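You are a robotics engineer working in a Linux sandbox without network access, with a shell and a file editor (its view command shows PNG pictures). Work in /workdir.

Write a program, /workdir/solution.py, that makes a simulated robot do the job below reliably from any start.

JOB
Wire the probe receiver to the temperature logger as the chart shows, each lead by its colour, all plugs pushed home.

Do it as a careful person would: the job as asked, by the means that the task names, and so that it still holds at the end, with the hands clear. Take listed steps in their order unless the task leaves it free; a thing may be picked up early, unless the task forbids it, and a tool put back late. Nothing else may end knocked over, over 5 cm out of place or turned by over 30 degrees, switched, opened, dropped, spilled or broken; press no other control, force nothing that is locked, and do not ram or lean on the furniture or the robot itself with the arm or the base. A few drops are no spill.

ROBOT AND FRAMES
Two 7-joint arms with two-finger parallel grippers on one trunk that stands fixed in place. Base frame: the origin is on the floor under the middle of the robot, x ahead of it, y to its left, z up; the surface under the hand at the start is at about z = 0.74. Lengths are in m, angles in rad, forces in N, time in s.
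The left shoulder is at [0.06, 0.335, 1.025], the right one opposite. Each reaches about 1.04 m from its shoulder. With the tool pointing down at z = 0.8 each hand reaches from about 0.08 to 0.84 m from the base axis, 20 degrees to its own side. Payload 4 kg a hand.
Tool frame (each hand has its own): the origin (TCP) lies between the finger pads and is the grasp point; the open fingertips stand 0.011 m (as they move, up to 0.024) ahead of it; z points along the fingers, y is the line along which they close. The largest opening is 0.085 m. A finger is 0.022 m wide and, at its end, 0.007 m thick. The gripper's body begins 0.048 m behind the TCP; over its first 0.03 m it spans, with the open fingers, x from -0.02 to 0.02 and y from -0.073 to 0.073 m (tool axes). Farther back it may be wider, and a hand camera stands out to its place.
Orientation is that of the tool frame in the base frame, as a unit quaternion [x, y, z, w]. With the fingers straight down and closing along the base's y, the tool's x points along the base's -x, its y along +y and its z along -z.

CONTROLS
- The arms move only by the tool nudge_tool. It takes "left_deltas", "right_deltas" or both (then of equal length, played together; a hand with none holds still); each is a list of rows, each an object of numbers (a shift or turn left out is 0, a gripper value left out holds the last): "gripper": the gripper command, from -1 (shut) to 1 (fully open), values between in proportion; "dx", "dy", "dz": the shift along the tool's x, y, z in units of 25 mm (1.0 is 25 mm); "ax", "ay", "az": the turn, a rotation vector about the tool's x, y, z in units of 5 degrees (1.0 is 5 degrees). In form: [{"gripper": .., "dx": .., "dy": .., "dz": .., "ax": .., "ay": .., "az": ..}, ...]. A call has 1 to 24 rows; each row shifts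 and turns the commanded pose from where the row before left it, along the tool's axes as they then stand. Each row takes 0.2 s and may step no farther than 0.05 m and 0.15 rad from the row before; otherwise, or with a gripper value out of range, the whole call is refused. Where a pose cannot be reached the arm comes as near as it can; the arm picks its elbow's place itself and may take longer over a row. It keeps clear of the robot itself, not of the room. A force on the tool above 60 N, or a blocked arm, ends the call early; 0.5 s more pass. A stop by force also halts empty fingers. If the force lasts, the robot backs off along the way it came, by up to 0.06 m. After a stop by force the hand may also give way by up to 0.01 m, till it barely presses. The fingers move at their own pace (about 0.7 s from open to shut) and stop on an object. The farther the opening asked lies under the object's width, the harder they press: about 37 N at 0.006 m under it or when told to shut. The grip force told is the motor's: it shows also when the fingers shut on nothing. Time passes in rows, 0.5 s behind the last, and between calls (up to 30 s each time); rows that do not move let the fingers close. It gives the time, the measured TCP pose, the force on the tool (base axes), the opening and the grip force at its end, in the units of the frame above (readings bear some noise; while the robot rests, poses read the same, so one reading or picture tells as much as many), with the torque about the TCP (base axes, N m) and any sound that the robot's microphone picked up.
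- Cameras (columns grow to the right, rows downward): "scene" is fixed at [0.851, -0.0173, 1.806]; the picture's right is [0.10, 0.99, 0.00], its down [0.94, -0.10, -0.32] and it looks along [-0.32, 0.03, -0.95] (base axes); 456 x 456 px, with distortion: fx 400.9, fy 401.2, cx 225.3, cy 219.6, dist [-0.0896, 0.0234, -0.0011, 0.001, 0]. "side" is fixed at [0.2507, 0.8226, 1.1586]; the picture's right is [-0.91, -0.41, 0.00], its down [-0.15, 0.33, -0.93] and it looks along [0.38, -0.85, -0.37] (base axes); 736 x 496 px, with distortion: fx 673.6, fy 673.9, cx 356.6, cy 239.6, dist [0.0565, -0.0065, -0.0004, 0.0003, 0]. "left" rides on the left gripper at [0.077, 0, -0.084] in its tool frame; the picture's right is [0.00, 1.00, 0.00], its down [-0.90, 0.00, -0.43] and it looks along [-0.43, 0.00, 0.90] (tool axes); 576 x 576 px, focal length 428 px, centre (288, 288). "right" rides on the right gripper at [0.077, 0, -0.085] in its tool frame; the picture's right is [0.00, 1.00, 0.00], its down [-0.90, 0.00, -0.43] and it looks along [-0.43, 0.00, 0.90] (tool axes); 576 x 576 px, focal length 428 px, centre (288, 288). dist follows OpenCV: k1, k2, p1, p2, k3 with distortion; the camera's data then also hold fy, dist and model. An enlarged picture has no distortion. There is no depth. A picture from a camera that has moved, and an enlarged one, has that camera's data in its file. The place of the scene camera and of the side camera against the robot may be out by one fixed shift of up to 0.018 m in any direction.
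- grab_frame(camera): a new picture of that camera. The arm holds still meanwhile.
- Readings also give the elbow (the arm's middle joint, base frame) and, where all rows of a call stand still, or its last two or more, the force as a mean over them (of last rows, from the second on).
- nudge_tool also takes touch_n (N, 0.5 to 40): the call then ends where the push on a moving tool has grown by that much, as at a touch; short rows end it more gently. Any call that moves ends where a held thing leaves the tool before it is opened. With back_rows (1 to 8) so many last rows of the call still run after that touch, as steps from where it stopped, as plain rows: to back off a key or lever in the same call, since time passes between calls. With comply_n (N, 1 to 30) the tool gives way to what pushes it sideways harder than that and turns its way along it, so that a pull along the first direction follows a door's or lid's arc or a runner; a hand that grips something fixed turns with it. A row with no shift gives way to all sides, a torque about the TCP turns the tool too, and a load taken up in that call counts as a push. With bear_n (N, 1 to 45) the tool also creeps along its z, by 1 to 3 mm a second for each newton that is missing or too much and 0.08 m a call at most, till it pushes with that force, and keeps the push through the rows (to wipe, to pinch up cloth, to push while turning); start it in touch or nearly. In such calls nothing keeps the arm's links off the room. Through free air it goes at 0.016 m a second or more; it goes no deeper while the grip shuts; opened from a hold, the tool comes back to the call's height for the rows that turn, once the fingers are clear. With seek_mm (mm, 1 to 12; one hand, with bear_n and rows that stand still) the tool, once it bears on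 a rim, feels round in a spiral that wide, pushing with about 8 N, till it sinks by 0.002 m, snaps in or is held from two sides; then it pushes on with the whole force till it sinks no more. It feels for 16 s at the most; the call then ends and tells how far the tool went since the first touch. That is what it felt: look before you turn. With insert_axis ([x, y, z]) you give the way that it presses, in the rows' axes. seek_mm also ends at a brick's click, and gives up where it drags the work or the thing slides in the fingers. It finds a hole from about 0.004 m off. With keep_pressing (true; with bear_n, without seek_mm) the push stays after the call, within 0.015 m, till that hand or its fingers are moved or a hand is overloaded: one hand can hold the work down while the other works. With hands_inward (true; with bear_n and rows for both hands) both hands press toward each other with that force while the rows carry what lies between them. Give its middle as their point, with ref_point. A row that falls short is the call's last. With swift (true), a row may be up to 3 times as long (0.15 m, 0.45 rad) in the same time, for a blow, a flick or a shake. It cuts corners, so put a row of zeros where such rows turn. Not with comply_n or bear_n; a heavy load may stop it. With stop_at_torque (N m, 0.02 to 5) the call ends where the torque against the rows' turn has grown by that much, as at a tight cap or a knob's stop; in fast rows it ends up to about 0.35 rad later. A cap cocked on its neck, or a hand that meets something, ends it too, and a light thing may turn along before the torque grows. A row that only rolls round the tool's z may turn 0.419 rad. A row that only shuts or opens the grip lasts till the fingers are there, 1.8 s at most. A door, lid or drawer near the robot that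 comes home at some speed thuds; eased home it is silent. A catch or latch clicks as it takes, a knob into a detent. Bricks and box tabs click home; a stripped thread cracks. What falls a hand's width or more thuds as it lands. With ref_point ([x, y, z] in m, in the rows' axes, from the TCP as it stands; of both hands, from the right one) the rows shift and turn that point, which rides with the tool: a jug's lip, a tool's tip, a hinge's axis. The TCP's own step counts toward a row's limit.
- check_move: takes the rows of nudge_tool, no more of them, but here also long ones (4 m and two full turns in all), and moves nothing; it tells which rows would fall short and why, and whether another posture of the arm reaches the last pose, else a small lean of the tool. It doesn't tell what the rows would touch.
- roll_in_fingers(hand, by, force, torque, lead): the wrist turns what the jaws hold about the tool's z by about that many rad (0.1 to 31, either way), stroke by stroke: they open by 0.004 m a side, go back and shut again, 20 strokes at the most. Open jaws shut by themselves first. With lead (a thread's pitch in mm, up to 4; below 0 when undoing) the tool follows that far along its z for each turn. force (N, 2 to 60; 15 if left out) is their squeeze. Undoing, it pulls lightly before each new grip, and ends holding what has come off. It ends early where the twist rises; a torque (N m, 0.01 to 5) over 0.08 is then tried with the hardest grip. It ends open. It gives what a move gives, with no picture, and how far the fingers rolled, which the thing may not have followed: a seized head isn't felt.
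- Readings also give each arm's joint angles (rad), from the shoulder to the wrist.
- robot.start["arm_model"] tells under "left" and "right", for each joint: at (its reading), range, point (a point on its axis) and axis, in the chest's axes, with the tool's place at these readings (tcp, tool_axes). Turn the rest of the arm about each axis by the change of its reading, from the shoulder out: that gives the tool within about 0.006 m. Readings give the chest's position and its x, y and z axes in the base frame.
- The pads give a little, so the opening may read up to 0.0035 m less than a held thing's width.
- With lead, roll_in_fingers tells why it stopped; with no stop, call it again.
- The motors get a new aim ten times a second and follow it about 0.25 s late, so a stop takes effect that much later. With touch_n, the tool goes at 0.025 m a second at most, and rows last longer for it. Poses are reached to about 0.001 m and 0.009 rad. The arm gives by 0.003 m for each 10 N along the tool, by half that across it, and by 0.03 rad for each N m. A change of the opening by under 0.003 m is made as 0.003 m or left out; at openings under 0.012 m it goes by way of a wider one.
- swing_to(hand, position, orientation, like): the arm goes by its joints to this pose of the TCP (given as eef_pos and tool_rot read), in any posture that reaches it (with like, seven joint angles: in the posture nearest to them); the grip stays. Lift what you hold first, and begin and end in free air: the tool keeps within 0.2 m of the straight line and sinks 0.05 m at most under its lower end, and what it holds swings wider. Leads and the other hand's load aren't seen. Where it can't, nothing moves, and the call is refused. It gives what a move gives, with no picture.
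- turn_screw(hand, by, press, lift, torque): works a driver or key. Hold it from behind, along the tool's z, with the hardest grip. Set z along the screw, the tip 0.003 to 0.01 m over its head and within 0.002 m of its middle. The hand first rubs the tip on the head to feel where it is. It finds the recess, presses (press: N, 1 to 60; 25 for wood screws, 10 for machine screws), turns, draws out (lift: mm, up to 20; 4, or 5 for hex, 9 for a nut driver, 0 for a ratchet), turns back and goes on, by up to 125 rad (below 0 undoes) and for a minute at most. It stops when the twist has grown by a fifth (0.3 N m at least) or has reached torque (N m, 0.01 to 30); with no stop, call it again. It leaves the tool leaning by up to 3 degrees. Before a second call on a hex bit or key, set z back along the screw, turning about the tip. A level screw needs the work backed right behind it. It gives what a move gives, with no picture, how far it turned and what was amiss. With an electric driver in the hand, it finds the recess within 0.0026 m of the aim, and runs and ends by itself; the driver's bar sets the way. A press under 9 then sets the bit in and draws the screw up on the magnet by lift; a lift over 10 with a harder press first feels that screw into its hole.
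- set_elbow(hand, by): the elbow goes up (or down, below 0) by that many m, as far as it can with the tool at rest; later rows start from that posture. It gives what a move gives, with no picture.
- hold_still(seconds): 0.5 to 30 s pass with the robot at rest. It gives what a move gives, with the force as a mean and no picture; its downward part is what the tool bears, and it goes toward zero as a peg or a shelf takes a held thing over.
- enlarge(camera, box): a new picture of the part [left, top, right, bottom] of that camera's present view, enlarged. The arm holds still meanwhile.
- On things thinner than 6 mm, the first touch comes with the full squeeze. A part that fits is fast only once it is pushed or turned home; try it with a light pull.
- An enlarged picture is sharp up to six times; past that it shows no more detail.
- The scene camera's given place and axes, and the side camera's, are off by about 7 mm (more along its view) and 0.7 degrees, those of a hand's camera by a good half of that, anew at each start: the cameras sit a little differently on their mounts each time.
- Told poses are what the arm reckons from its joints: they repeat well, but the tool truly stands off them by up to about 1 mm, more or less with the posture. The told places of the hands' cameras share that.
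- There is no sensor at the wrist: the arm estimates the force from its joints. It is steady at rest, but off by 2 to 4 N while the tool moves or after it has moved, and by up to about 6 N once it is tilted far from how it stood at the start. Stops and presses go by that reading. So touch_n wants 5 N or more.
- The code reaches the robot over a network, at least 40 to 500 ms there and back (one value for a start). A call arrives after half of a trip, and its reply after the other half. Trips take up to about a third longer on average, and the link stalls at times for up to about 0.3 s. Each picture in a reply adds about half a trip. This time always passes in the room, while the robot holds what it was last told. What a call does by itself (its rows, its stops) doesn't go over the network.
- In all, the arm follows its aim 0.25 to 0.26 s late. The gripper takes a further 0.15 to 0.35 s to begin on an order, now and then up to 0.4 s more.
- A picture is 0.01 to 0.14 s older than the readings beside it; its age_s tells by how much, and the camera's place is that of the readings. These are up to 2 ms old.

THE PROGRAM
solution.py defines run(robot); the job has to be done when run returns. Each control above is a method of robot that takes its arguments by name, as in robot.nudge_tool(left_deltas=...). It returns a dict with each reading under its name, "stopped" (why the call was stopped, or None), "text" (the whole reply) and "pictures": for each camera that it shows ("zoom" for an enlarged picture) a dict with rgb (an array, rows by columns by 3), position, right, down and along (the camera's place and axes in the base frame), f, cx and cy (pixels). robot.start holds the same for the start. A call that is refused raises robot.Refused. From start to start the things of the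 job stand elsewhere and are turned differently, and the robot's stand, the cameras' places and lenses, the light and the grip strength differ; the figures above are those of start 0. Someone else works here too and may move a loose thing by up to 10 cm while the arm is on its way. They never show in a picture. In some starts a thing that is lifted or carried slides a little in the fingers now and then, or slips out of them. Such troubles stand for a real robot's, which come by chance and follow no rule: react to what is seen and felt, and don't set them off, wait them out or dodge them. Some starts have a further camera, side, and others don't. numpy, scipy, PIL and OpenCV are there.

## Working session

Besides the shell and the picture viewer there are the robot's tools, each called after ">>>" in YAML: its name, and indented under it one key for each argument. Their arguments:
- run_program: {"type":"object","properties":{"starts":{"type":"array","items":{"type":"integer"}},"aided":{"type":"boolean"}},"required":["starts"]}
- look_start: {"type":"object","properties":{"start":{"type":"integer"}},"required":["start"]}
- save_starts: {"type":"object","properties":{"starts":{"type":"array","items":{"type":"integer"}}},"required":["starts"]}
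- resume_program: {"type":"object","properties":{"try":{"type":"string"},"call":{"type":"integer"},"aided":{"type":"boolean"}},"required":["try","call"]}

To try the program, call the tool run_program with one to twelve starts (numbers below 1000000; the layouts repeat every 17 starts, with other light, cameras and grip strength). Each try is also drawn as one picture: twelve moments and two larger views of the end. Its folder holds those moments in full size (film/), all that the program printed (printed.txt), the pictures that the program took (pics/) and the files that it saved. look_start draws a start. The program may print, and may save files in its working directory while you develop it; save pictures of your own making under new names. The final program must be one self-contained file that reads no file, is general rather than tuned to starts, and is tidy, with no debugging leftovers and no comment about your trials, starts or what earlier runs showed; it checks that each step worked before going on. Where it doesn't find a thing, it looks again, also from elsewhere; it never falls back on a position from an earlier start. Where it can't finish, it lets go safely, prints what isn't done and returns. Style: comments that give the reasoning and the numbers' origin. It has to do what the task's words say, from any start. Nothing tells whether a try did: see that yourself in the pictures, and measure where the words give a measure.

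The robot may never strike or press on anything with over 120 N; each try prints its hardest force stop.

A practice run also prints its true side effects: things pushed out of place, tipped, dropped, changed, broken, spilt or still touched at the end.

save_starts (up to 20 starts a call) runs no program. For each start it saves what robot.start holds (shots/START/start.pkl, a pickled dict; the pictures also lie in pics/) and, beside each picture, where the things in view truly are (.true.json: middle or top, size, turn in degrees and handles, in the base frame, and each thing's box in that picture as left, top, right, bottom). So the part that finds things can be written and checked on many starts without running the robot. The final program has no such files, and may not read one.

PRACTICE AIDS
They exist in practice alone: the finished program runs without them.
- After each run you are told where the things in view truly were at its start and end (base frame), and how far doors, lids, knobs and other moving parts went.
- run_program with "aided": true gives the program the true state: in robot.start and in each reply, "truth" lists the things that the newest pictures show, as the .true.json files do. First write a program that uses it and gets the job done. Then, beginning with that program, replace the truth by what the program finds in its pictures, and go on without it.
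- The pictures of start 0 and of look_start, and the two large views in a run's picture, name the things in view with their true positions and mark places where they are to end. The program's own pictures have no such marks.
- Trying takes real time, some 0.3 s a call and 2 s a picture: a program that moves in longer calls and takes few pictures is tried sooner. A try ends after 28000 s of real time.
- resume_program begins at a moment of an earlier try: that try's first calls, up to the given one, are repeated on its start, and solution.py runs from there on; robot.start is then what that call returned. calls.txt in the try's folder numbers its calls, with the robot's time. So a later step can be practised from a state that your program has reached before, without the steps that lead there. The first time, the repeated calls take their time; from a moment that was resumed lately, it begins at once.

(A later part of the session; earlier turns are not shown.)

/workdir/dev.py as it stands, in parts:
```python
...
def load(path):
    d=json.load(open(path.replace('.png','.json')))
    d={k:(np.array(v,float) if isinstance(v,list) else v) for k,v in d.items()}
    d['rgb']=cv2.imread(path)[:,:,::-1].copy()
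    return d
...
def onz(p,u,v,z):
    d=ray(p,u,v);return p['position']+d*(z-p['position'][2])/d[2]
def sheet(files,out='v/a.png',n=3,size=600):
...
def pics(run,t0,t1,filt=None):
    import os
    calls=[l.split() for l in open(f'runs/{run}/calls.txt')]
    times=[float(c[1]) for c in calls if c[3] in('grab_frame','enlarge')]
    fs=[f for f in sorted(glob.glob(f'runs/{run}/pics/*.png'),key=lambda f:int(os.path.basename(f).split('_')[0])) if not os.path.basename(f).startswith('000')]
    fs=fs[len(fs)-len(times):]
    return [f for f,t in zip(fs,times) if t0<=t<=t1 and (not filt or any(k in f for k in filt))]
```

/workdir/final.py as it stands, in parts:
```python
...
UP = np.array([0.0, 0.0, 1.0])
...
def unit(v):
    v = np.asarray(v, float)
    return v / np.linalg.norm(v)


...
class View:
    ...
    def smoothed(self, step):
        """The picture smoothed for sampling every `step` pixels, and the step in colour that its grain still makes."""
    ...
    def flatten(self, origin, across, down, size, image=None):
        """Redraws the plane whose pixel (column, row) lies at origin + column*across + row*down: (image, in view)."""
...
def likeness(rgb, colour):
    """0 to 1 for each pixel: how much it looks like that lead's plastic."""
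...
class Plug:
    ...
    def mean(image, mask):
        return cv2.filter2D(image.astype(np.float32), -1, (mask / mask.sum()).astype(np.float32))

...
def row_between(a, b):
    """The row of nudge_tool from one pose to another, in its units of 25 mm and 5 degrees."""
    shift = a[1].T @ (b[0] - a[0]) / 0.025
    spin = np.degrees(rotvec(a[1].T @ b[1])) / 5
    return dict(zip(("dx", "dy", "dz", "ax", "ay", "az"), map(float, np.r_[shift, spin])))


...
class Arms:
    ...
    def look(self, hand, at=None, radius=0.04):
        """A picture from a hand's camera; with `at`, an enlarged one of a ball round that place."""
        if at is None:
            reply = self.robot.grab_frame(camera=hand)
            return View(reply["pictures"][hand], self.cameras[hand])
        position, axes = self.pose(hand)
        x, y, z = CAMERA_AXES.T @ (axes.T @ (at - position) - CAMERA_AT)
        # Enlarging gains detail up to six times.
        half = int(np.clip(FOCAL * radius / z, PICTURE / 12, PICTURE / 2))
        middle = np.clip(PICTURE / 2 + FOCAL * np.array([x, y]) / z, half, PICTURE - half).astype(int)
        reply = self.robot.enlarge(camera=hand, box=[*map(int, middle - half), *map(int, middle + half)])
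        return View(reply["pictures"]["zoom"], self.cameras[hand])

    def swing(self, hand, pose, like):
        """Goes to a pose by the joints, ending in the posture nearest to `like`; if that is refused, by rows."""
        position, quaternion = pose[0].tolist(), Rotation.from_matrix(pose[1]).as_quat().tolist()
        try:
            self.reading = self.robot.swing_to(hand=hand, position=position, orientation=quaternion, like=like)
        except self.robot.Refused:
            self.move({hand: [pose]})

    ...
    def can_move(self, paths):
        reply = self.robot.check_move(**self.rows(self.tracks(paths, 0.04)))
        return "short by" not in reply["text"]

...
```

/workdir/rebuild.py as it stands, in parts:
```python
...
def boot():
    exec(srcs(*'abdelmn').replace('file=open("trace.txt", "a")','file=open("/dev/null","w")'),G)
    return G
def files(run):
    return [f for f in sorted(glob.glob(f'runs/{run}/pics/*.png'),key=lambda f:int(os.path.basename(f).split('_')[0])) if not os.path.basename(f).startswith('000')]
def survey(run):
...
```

```bash
cd /workdir && cat > t32.py <<'E'
from rebuild import *
import sys
g=boot();run='047_start652919';B,C=survey(run)
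f=lambda n:glob.glob(f'runs/{run}/pics/{n:03d}_*.png')[0]
V=lambda n,h:g['View'](load(f(n)),C[h])
print({h:c.gain for h,c in C.items()})
ims=[]
for n,h,lo,hi in((186,'left',(0.3,0),(1.05,0.65)),(187,'right',(0.3,-0.65),(1.05,0)),(189,'left',(0.17,-0.17),(0.67,0.37)),(192,'right',(0.17,-0.37),(0.67,0.17)),(196,'left',(0.6,0.11),(1.1,0.65)),(199,'right',(0.6,-0.65),(1.1,-0.11)),(202,'left',(0.2,0.11),(0.7,0.65)),(206,'right',(0.2,-0.65),(0.7,-0.11))):
    v=V(n,h);P=g['lying_plugs'](v,'white',lo,hi)
    print(n,[(p.centre.round(3)[:2].tolist(),round(g['azimuth'](p.axis)),round(p.score,2)) for p in P[:5]])
sheet([f(n) for n in(186,189,196,202,209,237)],'v/a.png')
E
python t32.py
```

```text
{'left': array([0.7746, 0.9016, 1.0784]), 'right': array([1.0891, 1.0891, 1.0377])}
186 [([0.57, 0.561], 83, 0.5), ([0.8, 0.063], 107, 0.5), ([0.545, 0.575], 92, 0.46), ([0.798, 0.028], 94, 0.41), ([0.831, 0.036], 149, 0.37)]
187 [([0.566, -0.058], 99, 0.7), ([0.53, -0.165], -113, 0.53), ([0.682, -0.036], -82, 0.49), ([0.701, -0.032], -73, 0.48), ([0.796, -0.036], -89, 0.47)]
189 [([0.241, -0.144], 18, 0.53), ([0.511, -0.137], -179, 0.46), ([0.641, 0.088], -180, 0.42), ([0.639, 0.028], -162, 0.4), ([0.639, -0.021], -167, 0.4)]
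192 [([0.252, -0.349], 14, 0.67), ([0.51, -0.114], 9, 0.67), ([0.517, -0.198], -17, 0.63), ([0.225, -0.273], 30, 0.49), ([0.214, 0.07], -87, 0.49)]
196 [([0.626, 0.562], 174, 0.56), ([0.601, 0.578], -76, 0.55), ([0.801, 0.134], 105, 0.47), ([0.729, 0.615], 98, 0.47), ([0.7, 0.639], -34, 0.4)]
199 [([0.613, -0.192], -85, 0.61), ([0.797, -0.244], 89, 0.48), ([0.845, -0.135], -146, 0.46), ([0.705, -0.123], -24, 0.44), ([0.716, -0.635], 36, 0.36)]
202 [([0.2, 0.467], 87, 0.43), ([0.365, 0.587], 91, 0.38), ([0.477, 0.569], 89, 0.37), ([0.5, 0.623], -90, 0.34), ([0.448, 0.629], -84, 0.31)]
206 [([0.516, -0.173], 178, 0.68), ([0.281, -0.134], -60, 0.61), ([0.606, -0.161], -83, 0.53), ([0.657, -0.17], -170, 0.43), ([0.333, -0.631], 5, 0.42)]
```

View /workdir/v/a.png

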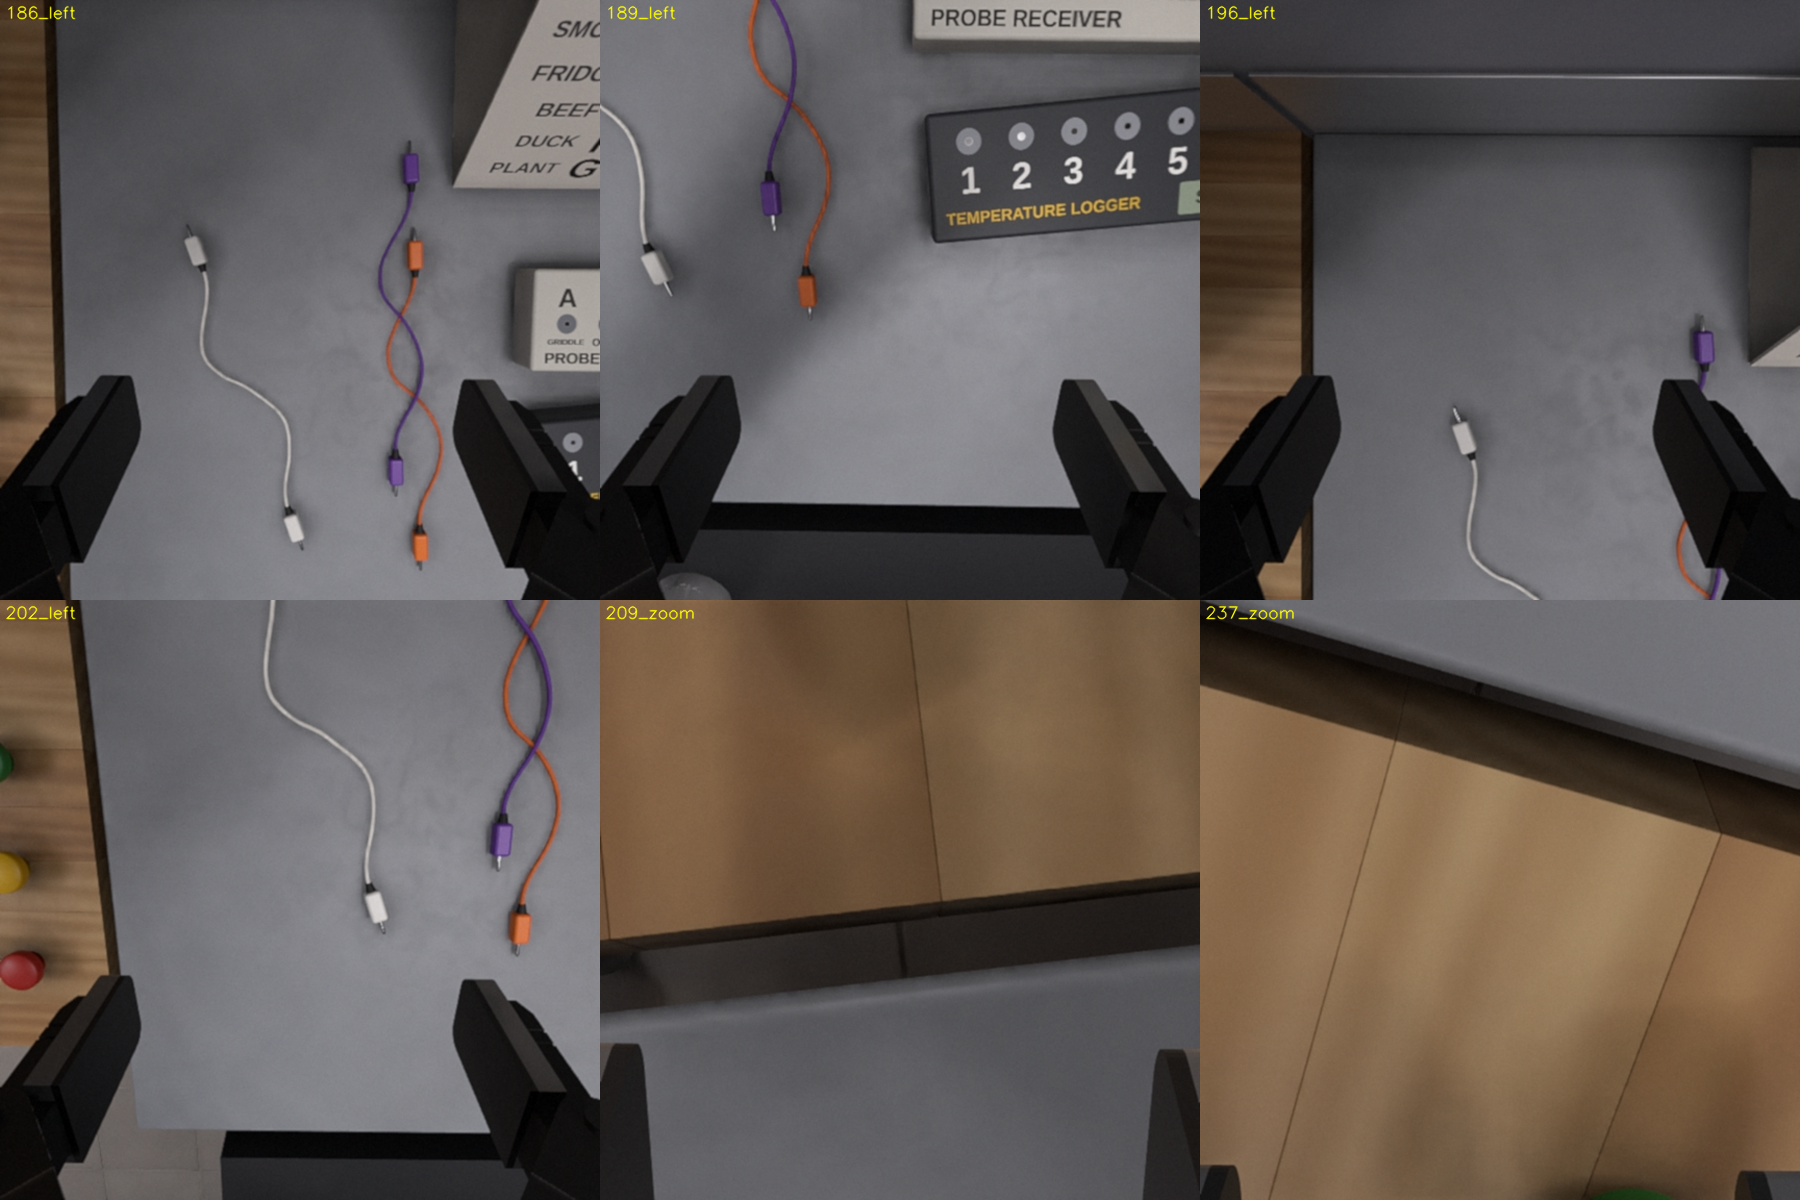

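```bash
cd /workdir && cat > t33.py <<'E'
from rebuild import *
rows=[]
fs=sorted(glob.glob('runs/*/pics/000_left.png')+glob.glob('runs/*/pics/000_right.png')+glob.glob('shots/*/pics/*_left.png')+glob.glob('shots/*/pics/*_right.png'))
seen=set()
for f in fs:
    key=(f.split('/')[1].split('start')[-1],f.split('_')[-1])
    if key in seen: continue
    p=load(f)
    if abs(p['position'][2]-1.16)>0.15 or abs(p['along'][2]+0.9)>0.02: continue
    seen.add(key)
    m=np.median(p['rgb'][:300].reshape(-1,3),0);rows.append((np.ptp(m)/m.max(),f,m,p['position'].round(2)))
rows.sort(key=lambda r:-r[0]);print(len(rows))
for r in rows[:10]: print(r)
rows2=sorted(rows,key=lambda r:r[2].mean());print([ (r[1],r[2]) for r in rows2[:4]+rows2[-4:]])
P=np.array([r[3] for r in rows]);print(P.min(0),P.max(0))
sheet([r[1] for r in rows[:4]]+[rows2[0][1],rows2[1][1],rows2[-1][1],rows2[-2][1]],'v/a.png',4,400)
E
python t33.py; grep -n "gain" src/*.py | grep -v DEV
```

```text
218
(np.float64(0.28169014084507044), 'runs/047_start652919/pics/000_left.png', array([142., 122., 102.]), array([0.22, 0.59, 1.18]))
(np.float64(0.27049180327868855), 'runs/028_start12221/pics/000_right.png', array([ 89., 108., 122.]), array([ 0.35, -0.18,  1.16]))
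(np.float64(0.2125984251968504), 'shots/54/pics/000_right.png', array([100., 114., 127.]), array([ 0.45, -0.15,  1.1 ]))
(np.float64(0.19834710743801653), 'runs/009_start1/pics/000_right.png', array([ 97., 106., 121.]), array([ 0.46, -0.11,  1.1 ]))
(np.float64(0.1827956989247312), 'shots/29/pics/000_right.png', array([76., 82., 93.]), array([ 0.44, -0.25,  1.1 ]))
(np.float64(0.18032786885245902), 'runs/043_start216/pics/000_left.png', array([100., 111., 122.]), array([0.36, 0.14, 1.17]))
(np.float64(0.17582417582417584), 'shots/41/pics/000_right.png', array([75., 83., 91.]), array([ 0.37, -0.13,  1.17]))
(np.float64(0.1693548387096774), 'shots/43/pics/000_left.png', array([103., 112., 124.]), array([0.37, 0.31, 1.13]))
(np.float64(0.1678832116788321), 'shots/41/pics/000_left.png', array([114., 124., 137.]), array([0.4 , 0.26, 1.13]))
(np.float64(0.16346153846153846), 'runs/047_start447670/pics/000_right.png', array([ 87.,  94., 104.]), array([ 0.45, -0.14,  1.11]))
[('runs/009_start3/pics/000_right.png', array([23., 24., 25.])), ('shots/33/pics/000_right.png', array([58., 59., 62.])), ('runs/044_start936584/pics/000_right.png', array([64., 64., 65.])), ('runs/047_start587912/pics/000_right.png', array([71., 67., 68.])), ('runs/009_start3/pics/000_left.png', array([141., 143., 147.])), ('runs/043_start51234/pics/000_left.png', array([147., 151., 160.])), ('runs/009_start1/pics/000_left.png', array([144., 153., 164.])), ('runs/028_start12221/pics/000_left.png', array([149., 154., 159.]))]
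[ 0.22 -0.28  1.08] [0.48 0.59 1.19]
src/a_base.py:5:pushed home and looked at. Every step is checked by sight or touch, and one that fails is undone and tried again.
src/a_base.py:78:    """What is learnt about a hand's camera: its colour gain and its mounting error (shift, then turn)."""
src/a_base.py:82:        self.gain = 110 / np.maximum(np.median(picture["rgb"][:300].reshape(-1, 3), 0), 1)
src/a_base.py:91:        self.rgb = (picture["rgb"] * camera.gain).astype(np.float32)
src/d_plugs.py:100:    # The body's round corners, the pin's tip, and the boot's foot where it shows against the body.
src/m_arm.py:61:        # Enlarging gains detail up to six times.
src/n_job.py:159:        """The possible ways to pick a plug up, each with a measure of what speaks against it."""
src/n_job.py:285:        # The table stops the swinging, and a lift of under 0.01 m a second does not set it off again.
src/n_job.py:525:        """Looks at a released plug; while it stands proud, it is gripped afresh and pushed again."""
src/n_job.py:527:        # The gap is seen to about 1 mm; a plug that has been pushed again gets the benefit of the doubt.
src/n_job.py:528:        for again, allowed in enumerate((0.0013, 0.002, HOME_GAP)):
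src/n_job.py:534:                gap = 0 if again or hand in self.snapped else 0.003
```

View /workdir/v/a.png

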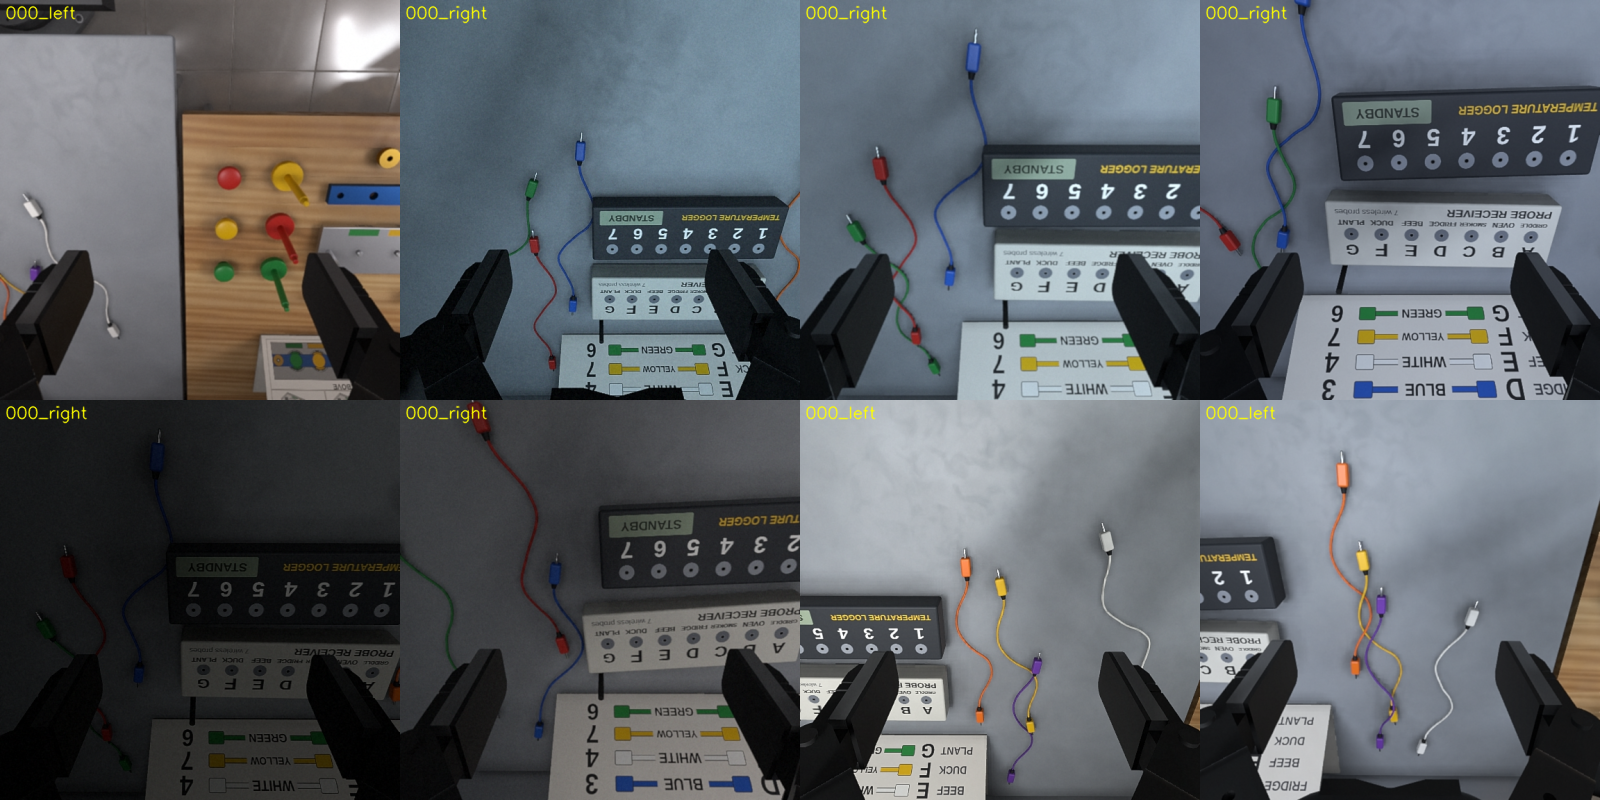

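```bash
cd /workdir && awk '$2>660 && $2<1330' runs/047_start399658/calls.txt | awk '{printf "%s:%d:%s  ", $1,$2,$4}' | sed 's/nudge_tool/n/g; s/grab_frame/G/g; s/enlarge/Z/g; s/swing_to/sw/g; s/check_move/CHK/g' | fold -w 200; echo; ls runs/047_start399658/film
```

```text
340:660:n  341:661:n  342:661:Z  343:666:n  344:668:n  345:668:Z  346:672:n  347:672:Z  348:675:n  349:675:Z  350:675:Z  351:675:Z  352:676:Z  353:678:n  354:680:n  355:682:n  356:684:n  357:686:n  35
8:687:n  359:689:n  360:690:n  361:691:n  362:692:n  363:694:n  364:694:Z  365:699:n  366:700:n  367:702:n  368:704:n  369:705:n  370:706:n  371:708:n  372:709:n  373:711:n  374:711:Z  375:713:n  376:
715:n  377:718:n  378:722:n  379:722:G  380:722:G  381:727:n  382:727:G  383:731:n  384:737:n  385:737:G  386:740:n  387:743:n  388:743:G  389:746:n  390:748:n  391:749:G  392:752:n  393:754:n  394:75
4:G  395:757:n  396:759:n  397:759:G  398:763:n  399:765:n  400:765:G  401:768:n  402:772:n  403:772:Z  404:774:n  405:779:n  406:781:n  407:786:n  408:787:n  409:787:G  410:787:G  411:792:n  412:792:
G  413:797:n  414:803:n  415:803:G  416:806:n  417:808:n  418:808:G  419:812:n  420:814:n  421:814:G  422:817:n  423:819:n  424:820:G  425:823:n  426:825:n  427:825:G  428:829:n  429:830:n  430:830:G 
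 431:834:n  432:835:n  433:835:G  434:836:G  435:840:n  436:840:G  437:844:n  438:850:n  439:850:G  440:854:n  441:856:n  442:857:G  443:860:n  444:862:n  445:862:G  446:864:n  447:866:n  448:866:G  4
49:869:n  450:871:n  451:871:G  452:875:n  453:876:n  454:876:G  455:879:n  456:882:n  457:882:Z  458:884:n  459:890:n  460:891:n  461:897:n  462:898:n  463:898:G  464:898:G  465:903:n  466:903:G  467
:907:n  468:913:n  469:913:G  470:917:n  471:920:n  472:920:G  473:924:n  474:926:n  475:926:G  476:930:n  477:931:n  478:931:G  479:935:n  480:937:n  481:937:G  482:940:n  483:942:n  484:942:G  485:9
45:n  486:949:n  487:949:Z  488:950:n  489:956:n  490:958:n  491:964:n  492:964:n  493:965:G  494:965:G  495:969:n  496:969:G  497:973:n  498:979:n  499:979:G  500:983:n  501:985:n  502:986:G  503:990
:n  504:991:n  505:991:G  506:995:n  507:996:n  508:997:G  509:1000:n  510:1002:n  511:1002:G  512:1004:n  513:1006:n  514:1006:G  515:1009:n  516:1013:n  517:1013:Z  518:1014:n  519:1020:n  520:1021:
n  521:1027:n  522:1028:n  523:1028:G  524:1028:G  525:1032:n  526:1032:G  527:1036:n  528:1042:n  529:1042:Z  530:1044:n  531:1046:n  532:1047:n  533:1049:n  534:1049:Z  535:1053:n  536:1059:n  537:1
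063:n  538:1065:n  539:1069:n  540:1075:n  541:1077:n  542:1078:Z  543:1078:Z  544:1080:n  545:1080:Z  546:1081:CHK  547:1083:n  548:1084:n  549:1085:n  550:1086:Z  551:1089:n  552:1090:n  553:1091:Z 
 554:1095:n  555:1095:Z  556:1098:n  557:1098:Z  558:1098:Z  559:1098:Z  560:1099:Z  561:1101:n  562:1103:n  563:1105:n  564:1106:n  565:1106:Z  566:1108:n  567:1111:n  568:1113:n  569:1116:n  570:111
7:n  571:1119:n  572:1120:n  573:1122:n  574:1124:n  575:1125:n  576:1126:n  577:1127:n  578:1129:n  579:1129:Z  580:1134:n  581:1136:n  582:1137:n  583:1139:n  584:1141:n  585:1141:n  586:1143:n  587
:1144:n  588:1146:n  589:1146:Z  590:1149:n  591:1150:n  592:1153:n  593:1157:n  594:1159:sw  595:1159:G  596:1159:G  597:1163:n  598:1164:G  599:1167:n  600:1172:n  601:1172:G  602:1176:n  603:1178:n
  604:1179:G  605:1182:n  606:1183:n  607:1183:G  608:1186:n  609:1188:n  610:1188:G  611:1191:n  612:1193:n  613:1193:G  614:1196:n  615:1198:n  616:1198:G  617:1201:n  618:1205:n  619:1205:Z  620:12
06:n  621:1212:n  622:1213:n  623:1219:n  624:1220:n  625:1220:G  626:1221:G  627:1225:n  628:1225:G  629:1229:n  630:1233:n  631:1233:G  632:1236:n  633:1239:n  634:1240:G  635:1243:n  636:1244:n  63
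7:1244:G  638:1247:n  639:1249:n  640:1249:G  641:1252:n  642:1254:n  643:1254:G  644:1256:n  645:1259:n  646:1259:G  647:1262:n  648:1263:n  649:1263:G  650:1263:G  651:1267:n  652:1267:G  653:1271:n
  654:1276:n  655:1276:G  656:1279:n  657:1282:n  658:1282:G  659:1285:n  660:1287:n  661:1287:G  662:1290:n  663:1292:n  664:1292:G  665:1294:n  666:1296:n  667:1296:G  668:1299:n  669:1302:n  670:13
02:G  671:1305:n  672:1309:n  673:1309:Z  674:1311:n  675:1316:n  676:1318:n  677:1323:n  678:1325:n  679:1325:G  680:1325:G  681:1329:n  682:1329:G  
00_0s.png
01_41s.png
02_96s.png
03_137s.png
04_222s.png
05_332s.png
06_519s.png
07_715s.png
08_890s.png
09_1042s.png
10_1286s.png
11_1463s.png
```

View /workdir/runs/047_start399658/film.png

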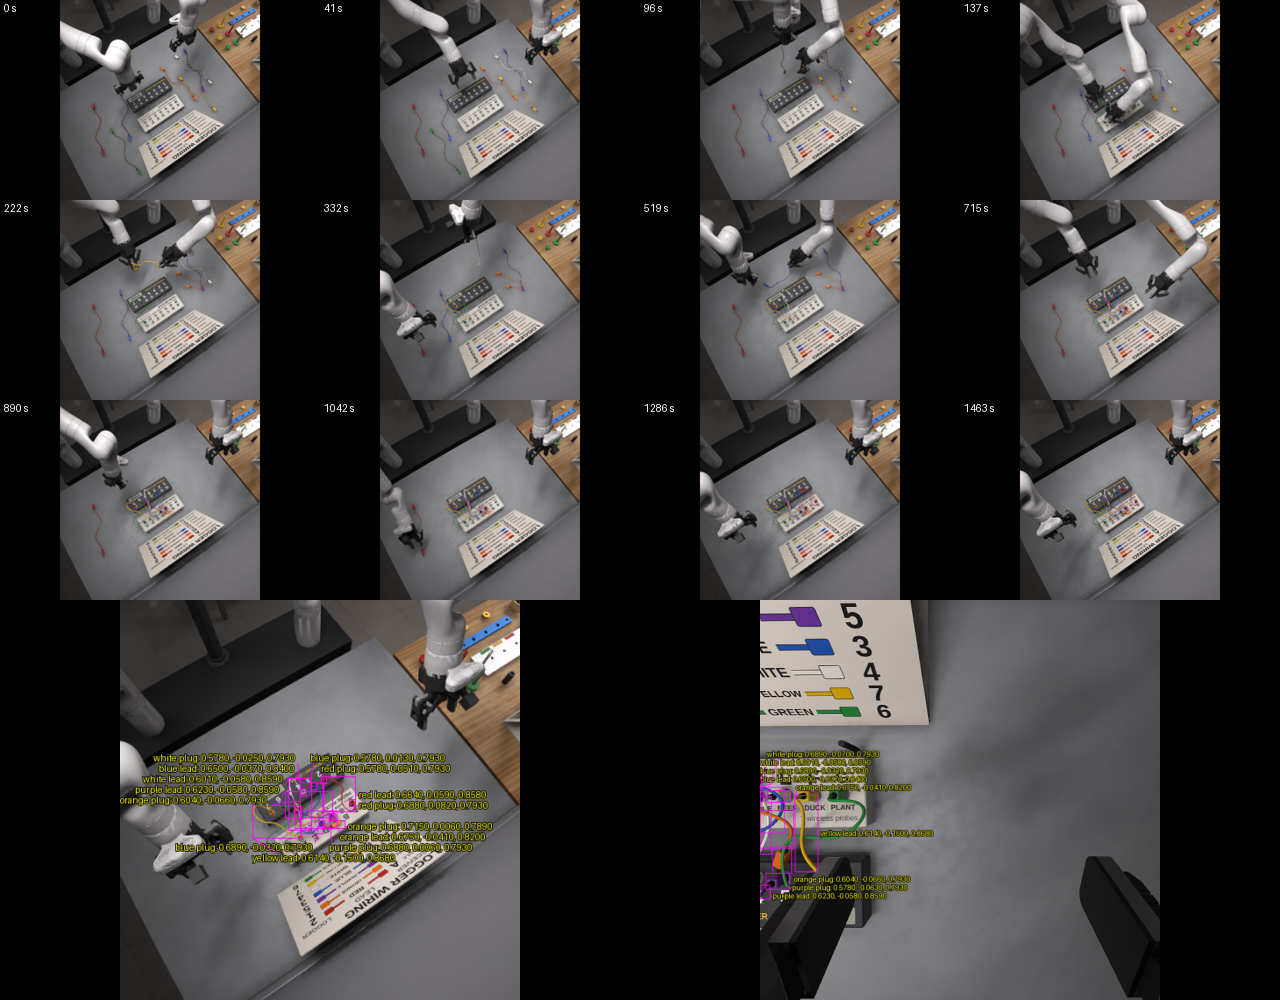

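```bash
cd /workdir && awk '$2>560 && $2<662' runs/047_start399658/calls.txt | awk '{printf "%s:%d:%s  ", $1,$2,$4}' | sed 's/nudge_tool/n/g; s/grab_frame/G/g; s/enlarge/Z/g; s/swing_to/sw/g; s/check_move/CHK/g' | fold -w 200; python - <<'E'
from dev import *
fs=pics('047_start399658',570,723)
print([f.split('/')[-1] for f in fs])
fs=[f for f in fs if 'right' not in f][:16]
sheet(fs,'v/a.png',4,450)
E
```

```text
285:563:n  286:563:Z  287:563:Z  288:563:Z  289:564:Z  290:566:n  291:568:n  292:570:n  293:572:n  294:574:n  295:575:n  296:577:n  297:579:n  298:580:n  299:581:n  300:582:n  301:584:n  302:584:Z  30
3:589:n  304:591:n  305:592:n  306:594:n  307:595:n  308:597:n  309:598:n  310:600:n  311:601:n  312:602:n  313:602:Z  314:605:n  315:607:n  316:609:n  317:614:n  318:614:G  319:614:G  320:620:n  321:
620:Z  322:622:n  323:624:n  324:625:n  325:627:n  326:627:Z  327:632:n  328:636:n  329:638:n  330:643:n  331:645:n  332:651:n  333:653:n  334:654:Z  335:654:Z  336:656:n  337:656:Z  338:657:CHK  339:
659:n  340:660:n  341:661:n  342:661:Z  ['346_zoom.png', '357_zoom.png', '363_left.png', '364_right.png', '366_zoom.png', '371_zoom.png', '380_zoom.png', '381_zoom.png', '383_zoom.png', '388_zoom.png', '391_zoom.png', '393_zoom.png', '395_zoom.png', '396_zoom.png', '397_zoom.png', '398_zoom.png', '411_zoom.png', '421_zoom.png', '427_left.png', '428_right.png']
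```

View /workdir/v/a.png

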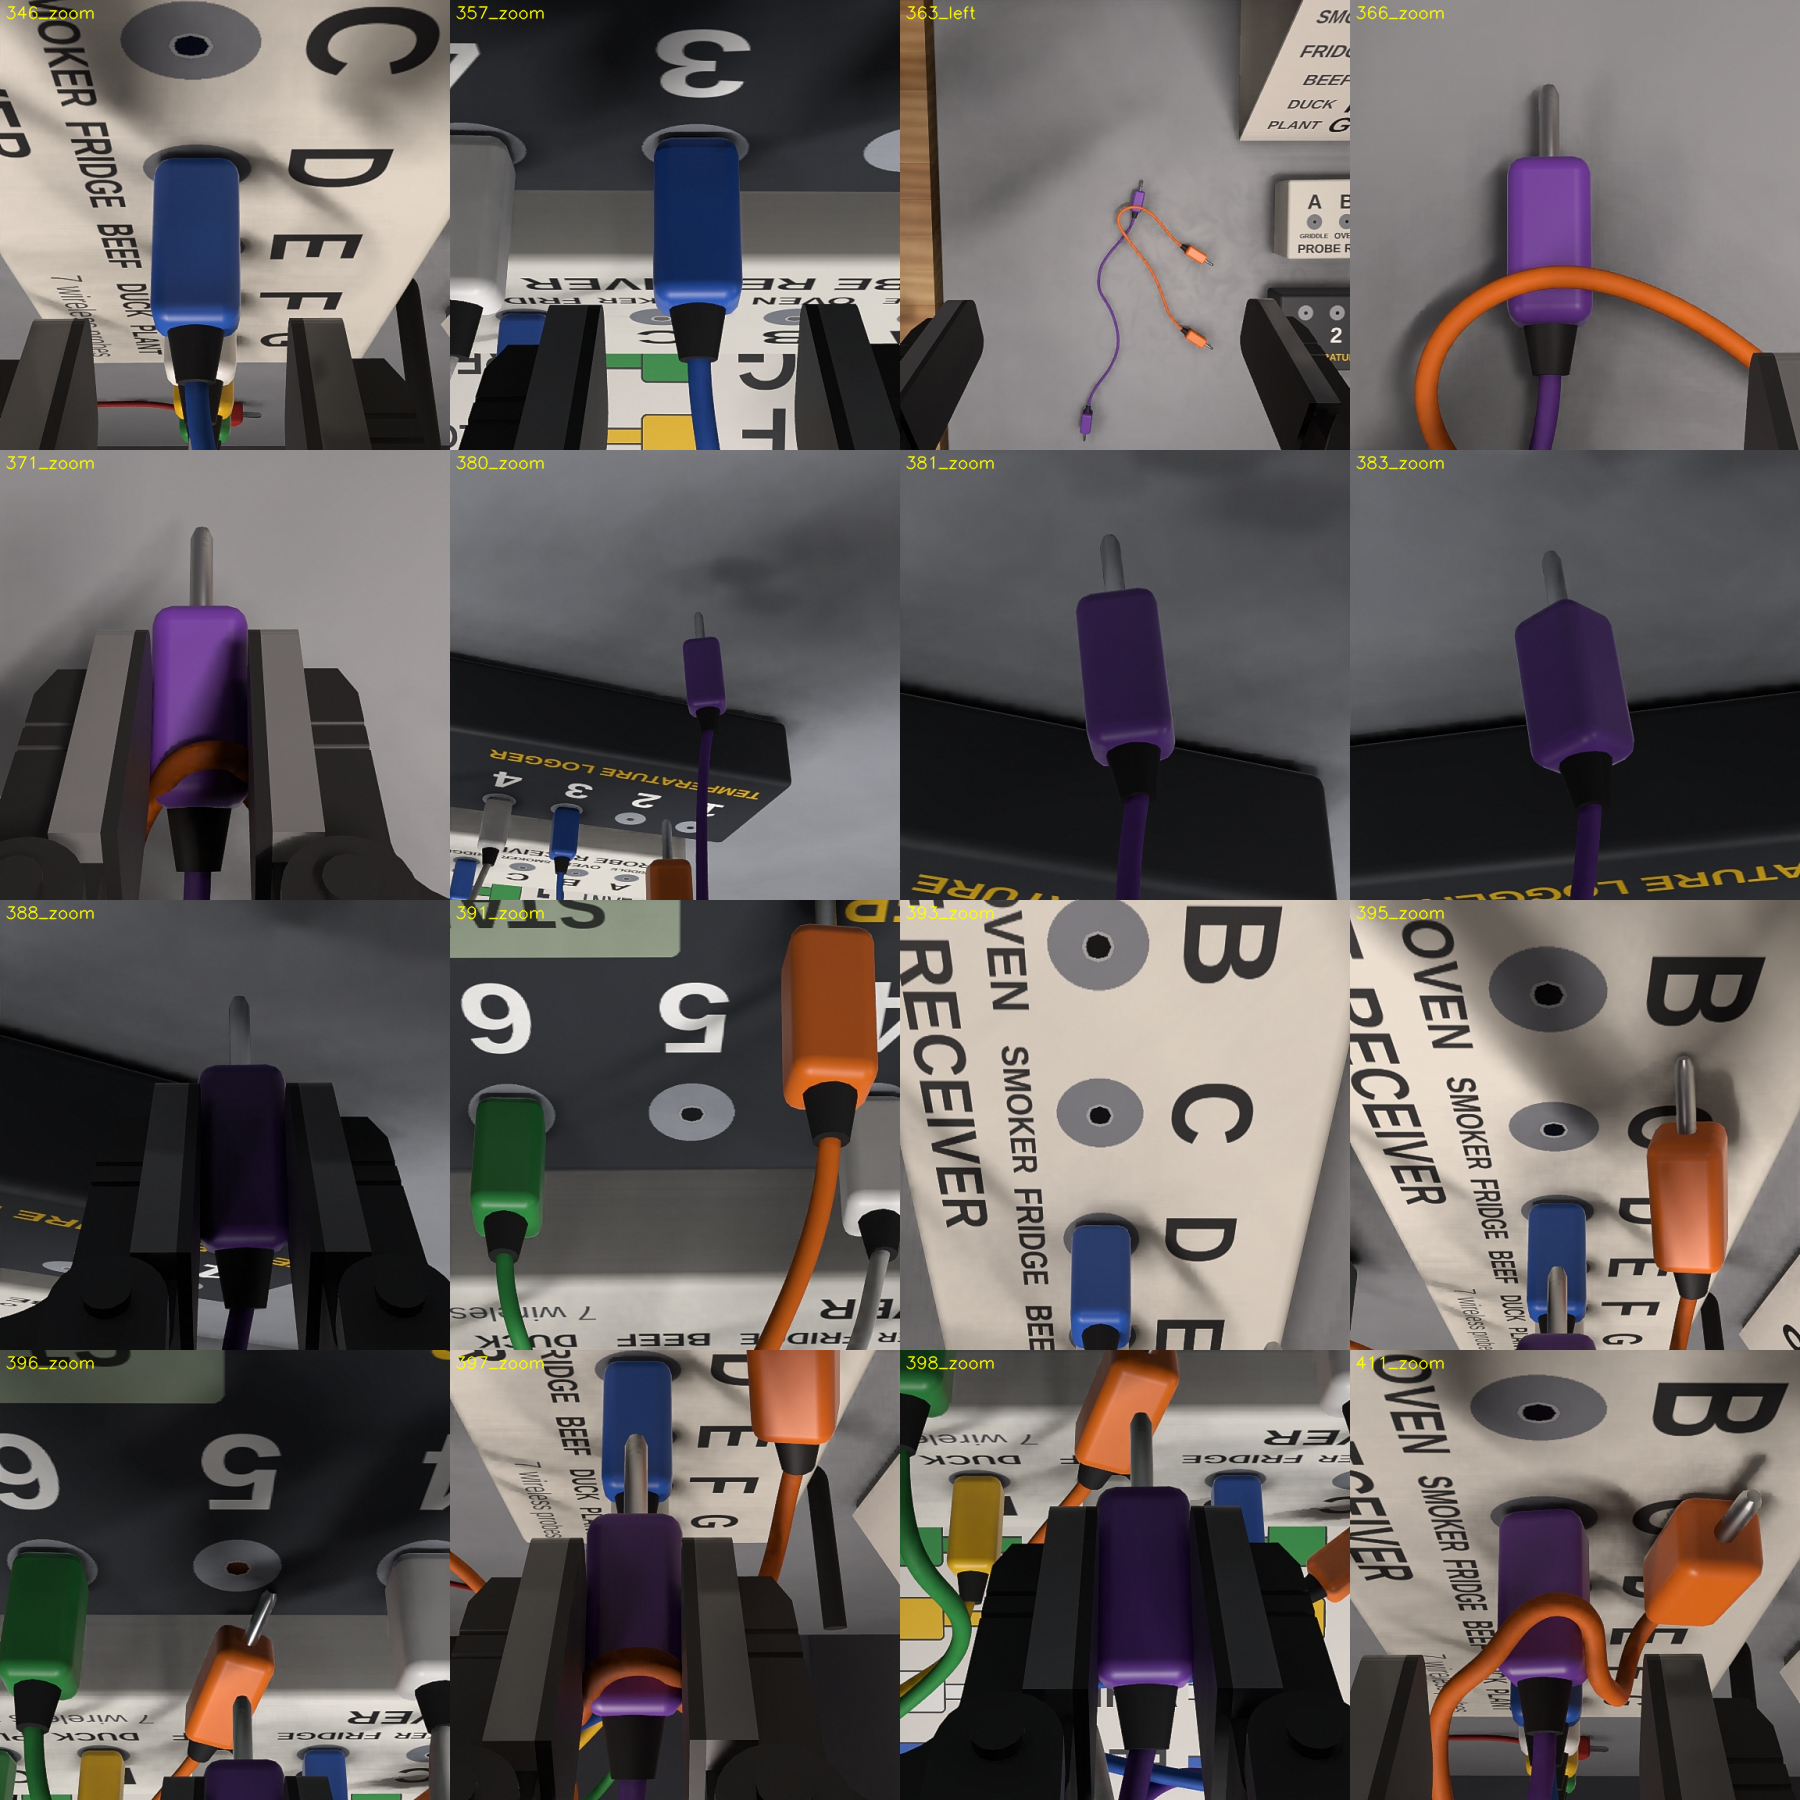

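```bash
cd /workdir && cat > t34.py <<'E'
# collects the close looks before picks, with the fitted plug
from rebuild import *
from multiprocessing import Pool
g=boot()
COL=list(g['HUES'])+['white']
def one(run):
    out=[]
    try:
        C={h:g['Camera'](load(f'runs/{run}/pics/000_{h}.png')) for h in('left','right')}
    except Exception as e: return out
    fs=[f for f in files(run) if not f.endswith(('scene.png','side.png'))]
    for a,f in zip(fs,fs[1:]):
        if not(f.endswith('zoom.png') and not a.endswith('zoom.png')): continue
        p=load(f);spot=onz(p,288,288,0.747);d=np.linalg.norm(spot-p['position'])
        if not 0.15<d<0.28 or p['along'][2]>-0.6: continue
        hand='left' if spot[1]>0 else 'right';v=g['View'](p,C[hand])
        best=max(((pl,c) for c in COL for pl in g['lying_plugs'](v,c,spot[:2]-0.035,spot[:2]+0.035)[:1] if np.linalg.norm(pl.centre-spot)<0.015),key=lambda t:t[0].score,default=None)
        if best and best[0].score>0.5: out.append(dict(run=run,file=f,gain=C[hand].gain,hand=hand,colour=best[1],centre=best[0].centre,axes=best[0].axes,score=best[0].score))
    return out
if __name__=='__main__':
    runs=sorted(os.path.basename(r) for r in glob.glob('runs/*') if os.path.basename(r)[:3] in('024','026','027','028','041','043','044','047'))
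    print(len(runs))
    with Pool(2) as P: O=sum(P.map(one,runs,1),[])
    pickle.dump(O,open('close.pkl','wb'));print(len(O))
E
time timeout 570 python t34.py
```

```text
82
589
real	4m58.954s
user	9m38.532s
sys	0m2.247s
```

```bash
cd /workdir && cat > cand2.py <<'E'
def cover(view, plug, colours, debug=False):
    """(colour, area) ..."""
    step = 0.001
    level = unit(plug.axis * [1, 1, 0]); across = np.cross(UP, level)
    pixels = step * view.K[0, 0] / np.linalg.norm(plug.centre - view.position)
    flat, seen = view.flatten(plug.centre - 0.08 * level - 0.03 * across + 0.003 * UP, step * level, step * across, (111, 61), view.smoothed(max(0.5, 0.5 * pixels))[0])
    out = {}
    for colour in colours:
        like = likeness(flat, colour) * seen
        if colour == "white":
            value = flat.max(-1)
            like = like * np.clip((value / (cv2.medianBlur(value.clip(0, 255).astype(np.uint8), 21) + 1.0) - 1.15) / 0.15, 0, 1)
        out[colour] = cv2.erode(like.astype(np.float32), np.ones((2, 2), np.uint8))
    return flat, out
E
cat > t35.py <<'E'
from rebuild import *
g=boot();exec(open('cand2.py').read(),g)
O=pickle.load(open('close.pkl','rb'));COL=list(g['HUES'])+['white']
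def view(o):
    cam=g['Camera'](dict(rgb=np.ones((576,576,3))));cam.gain=o['gain'];return g['View'](load(o['file']),cam)
R=[]
for o in O:
    flat,M=g['cover'](view(o),g['Plug'](o['centre'],o['axes']),[c for c in COL if c!=o['colour']])
    zones=[{c:m[19:42,a:b].sum() for c,m in M.items()} for a,b in((56,94),(36,56))]
    R.append((o,flat,[max(z.items(),key=lambda t:t[1]) for z in zones]))
for z in(0,1):
    print(np.histogram([r[2][z][1] for r in R],[0,1,3,6,10,15,20,30,50,1000])[0])
R.sort(key=lambda r:-max(r[2][0][1],0.5*r[2][1][1]))
ims=[]
for o,flat,z in R[:48]:
    im=cv2.resize(np.ascontiguousarray((255*(flat.clip(0,255)/255)**0.8)[:,:,::-1]).astype(np.uint8),None,fx=2.7,fy=2.7,interpolation=cv2.INTER_CUBIC)
    cv2.rectangle(im,(int(56*2.7),int(19*2.7)),(int(94*2.7),int(42*2.7)),(0,255,255),1)
    cv2.putText(im,'%s %s'%(o['run'].replace('_start',':'),o['file'].split('/')[-1][:3]),(2,12),0,0.42,(0,255,255),1,cv2.LINE_AA)
    cv2.putText(im,'%s %.0f | %s %.0f'%(z[0][0],z[0][1],z[1][0],z[1][1]),(2,158),0,0.42,(0,255,255),1,cv2.LINE_AA);ims.append(im)
cv2.imwrite('v/a.png',np.vstack([np.hstack(ims[i:i+6]) for i in range(0,48,6)]))
E
python t35.py
```

```text
[527   9  16   4   5   5   9   4  10]
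[183  57  54  83  74  45  46  17  30]
```

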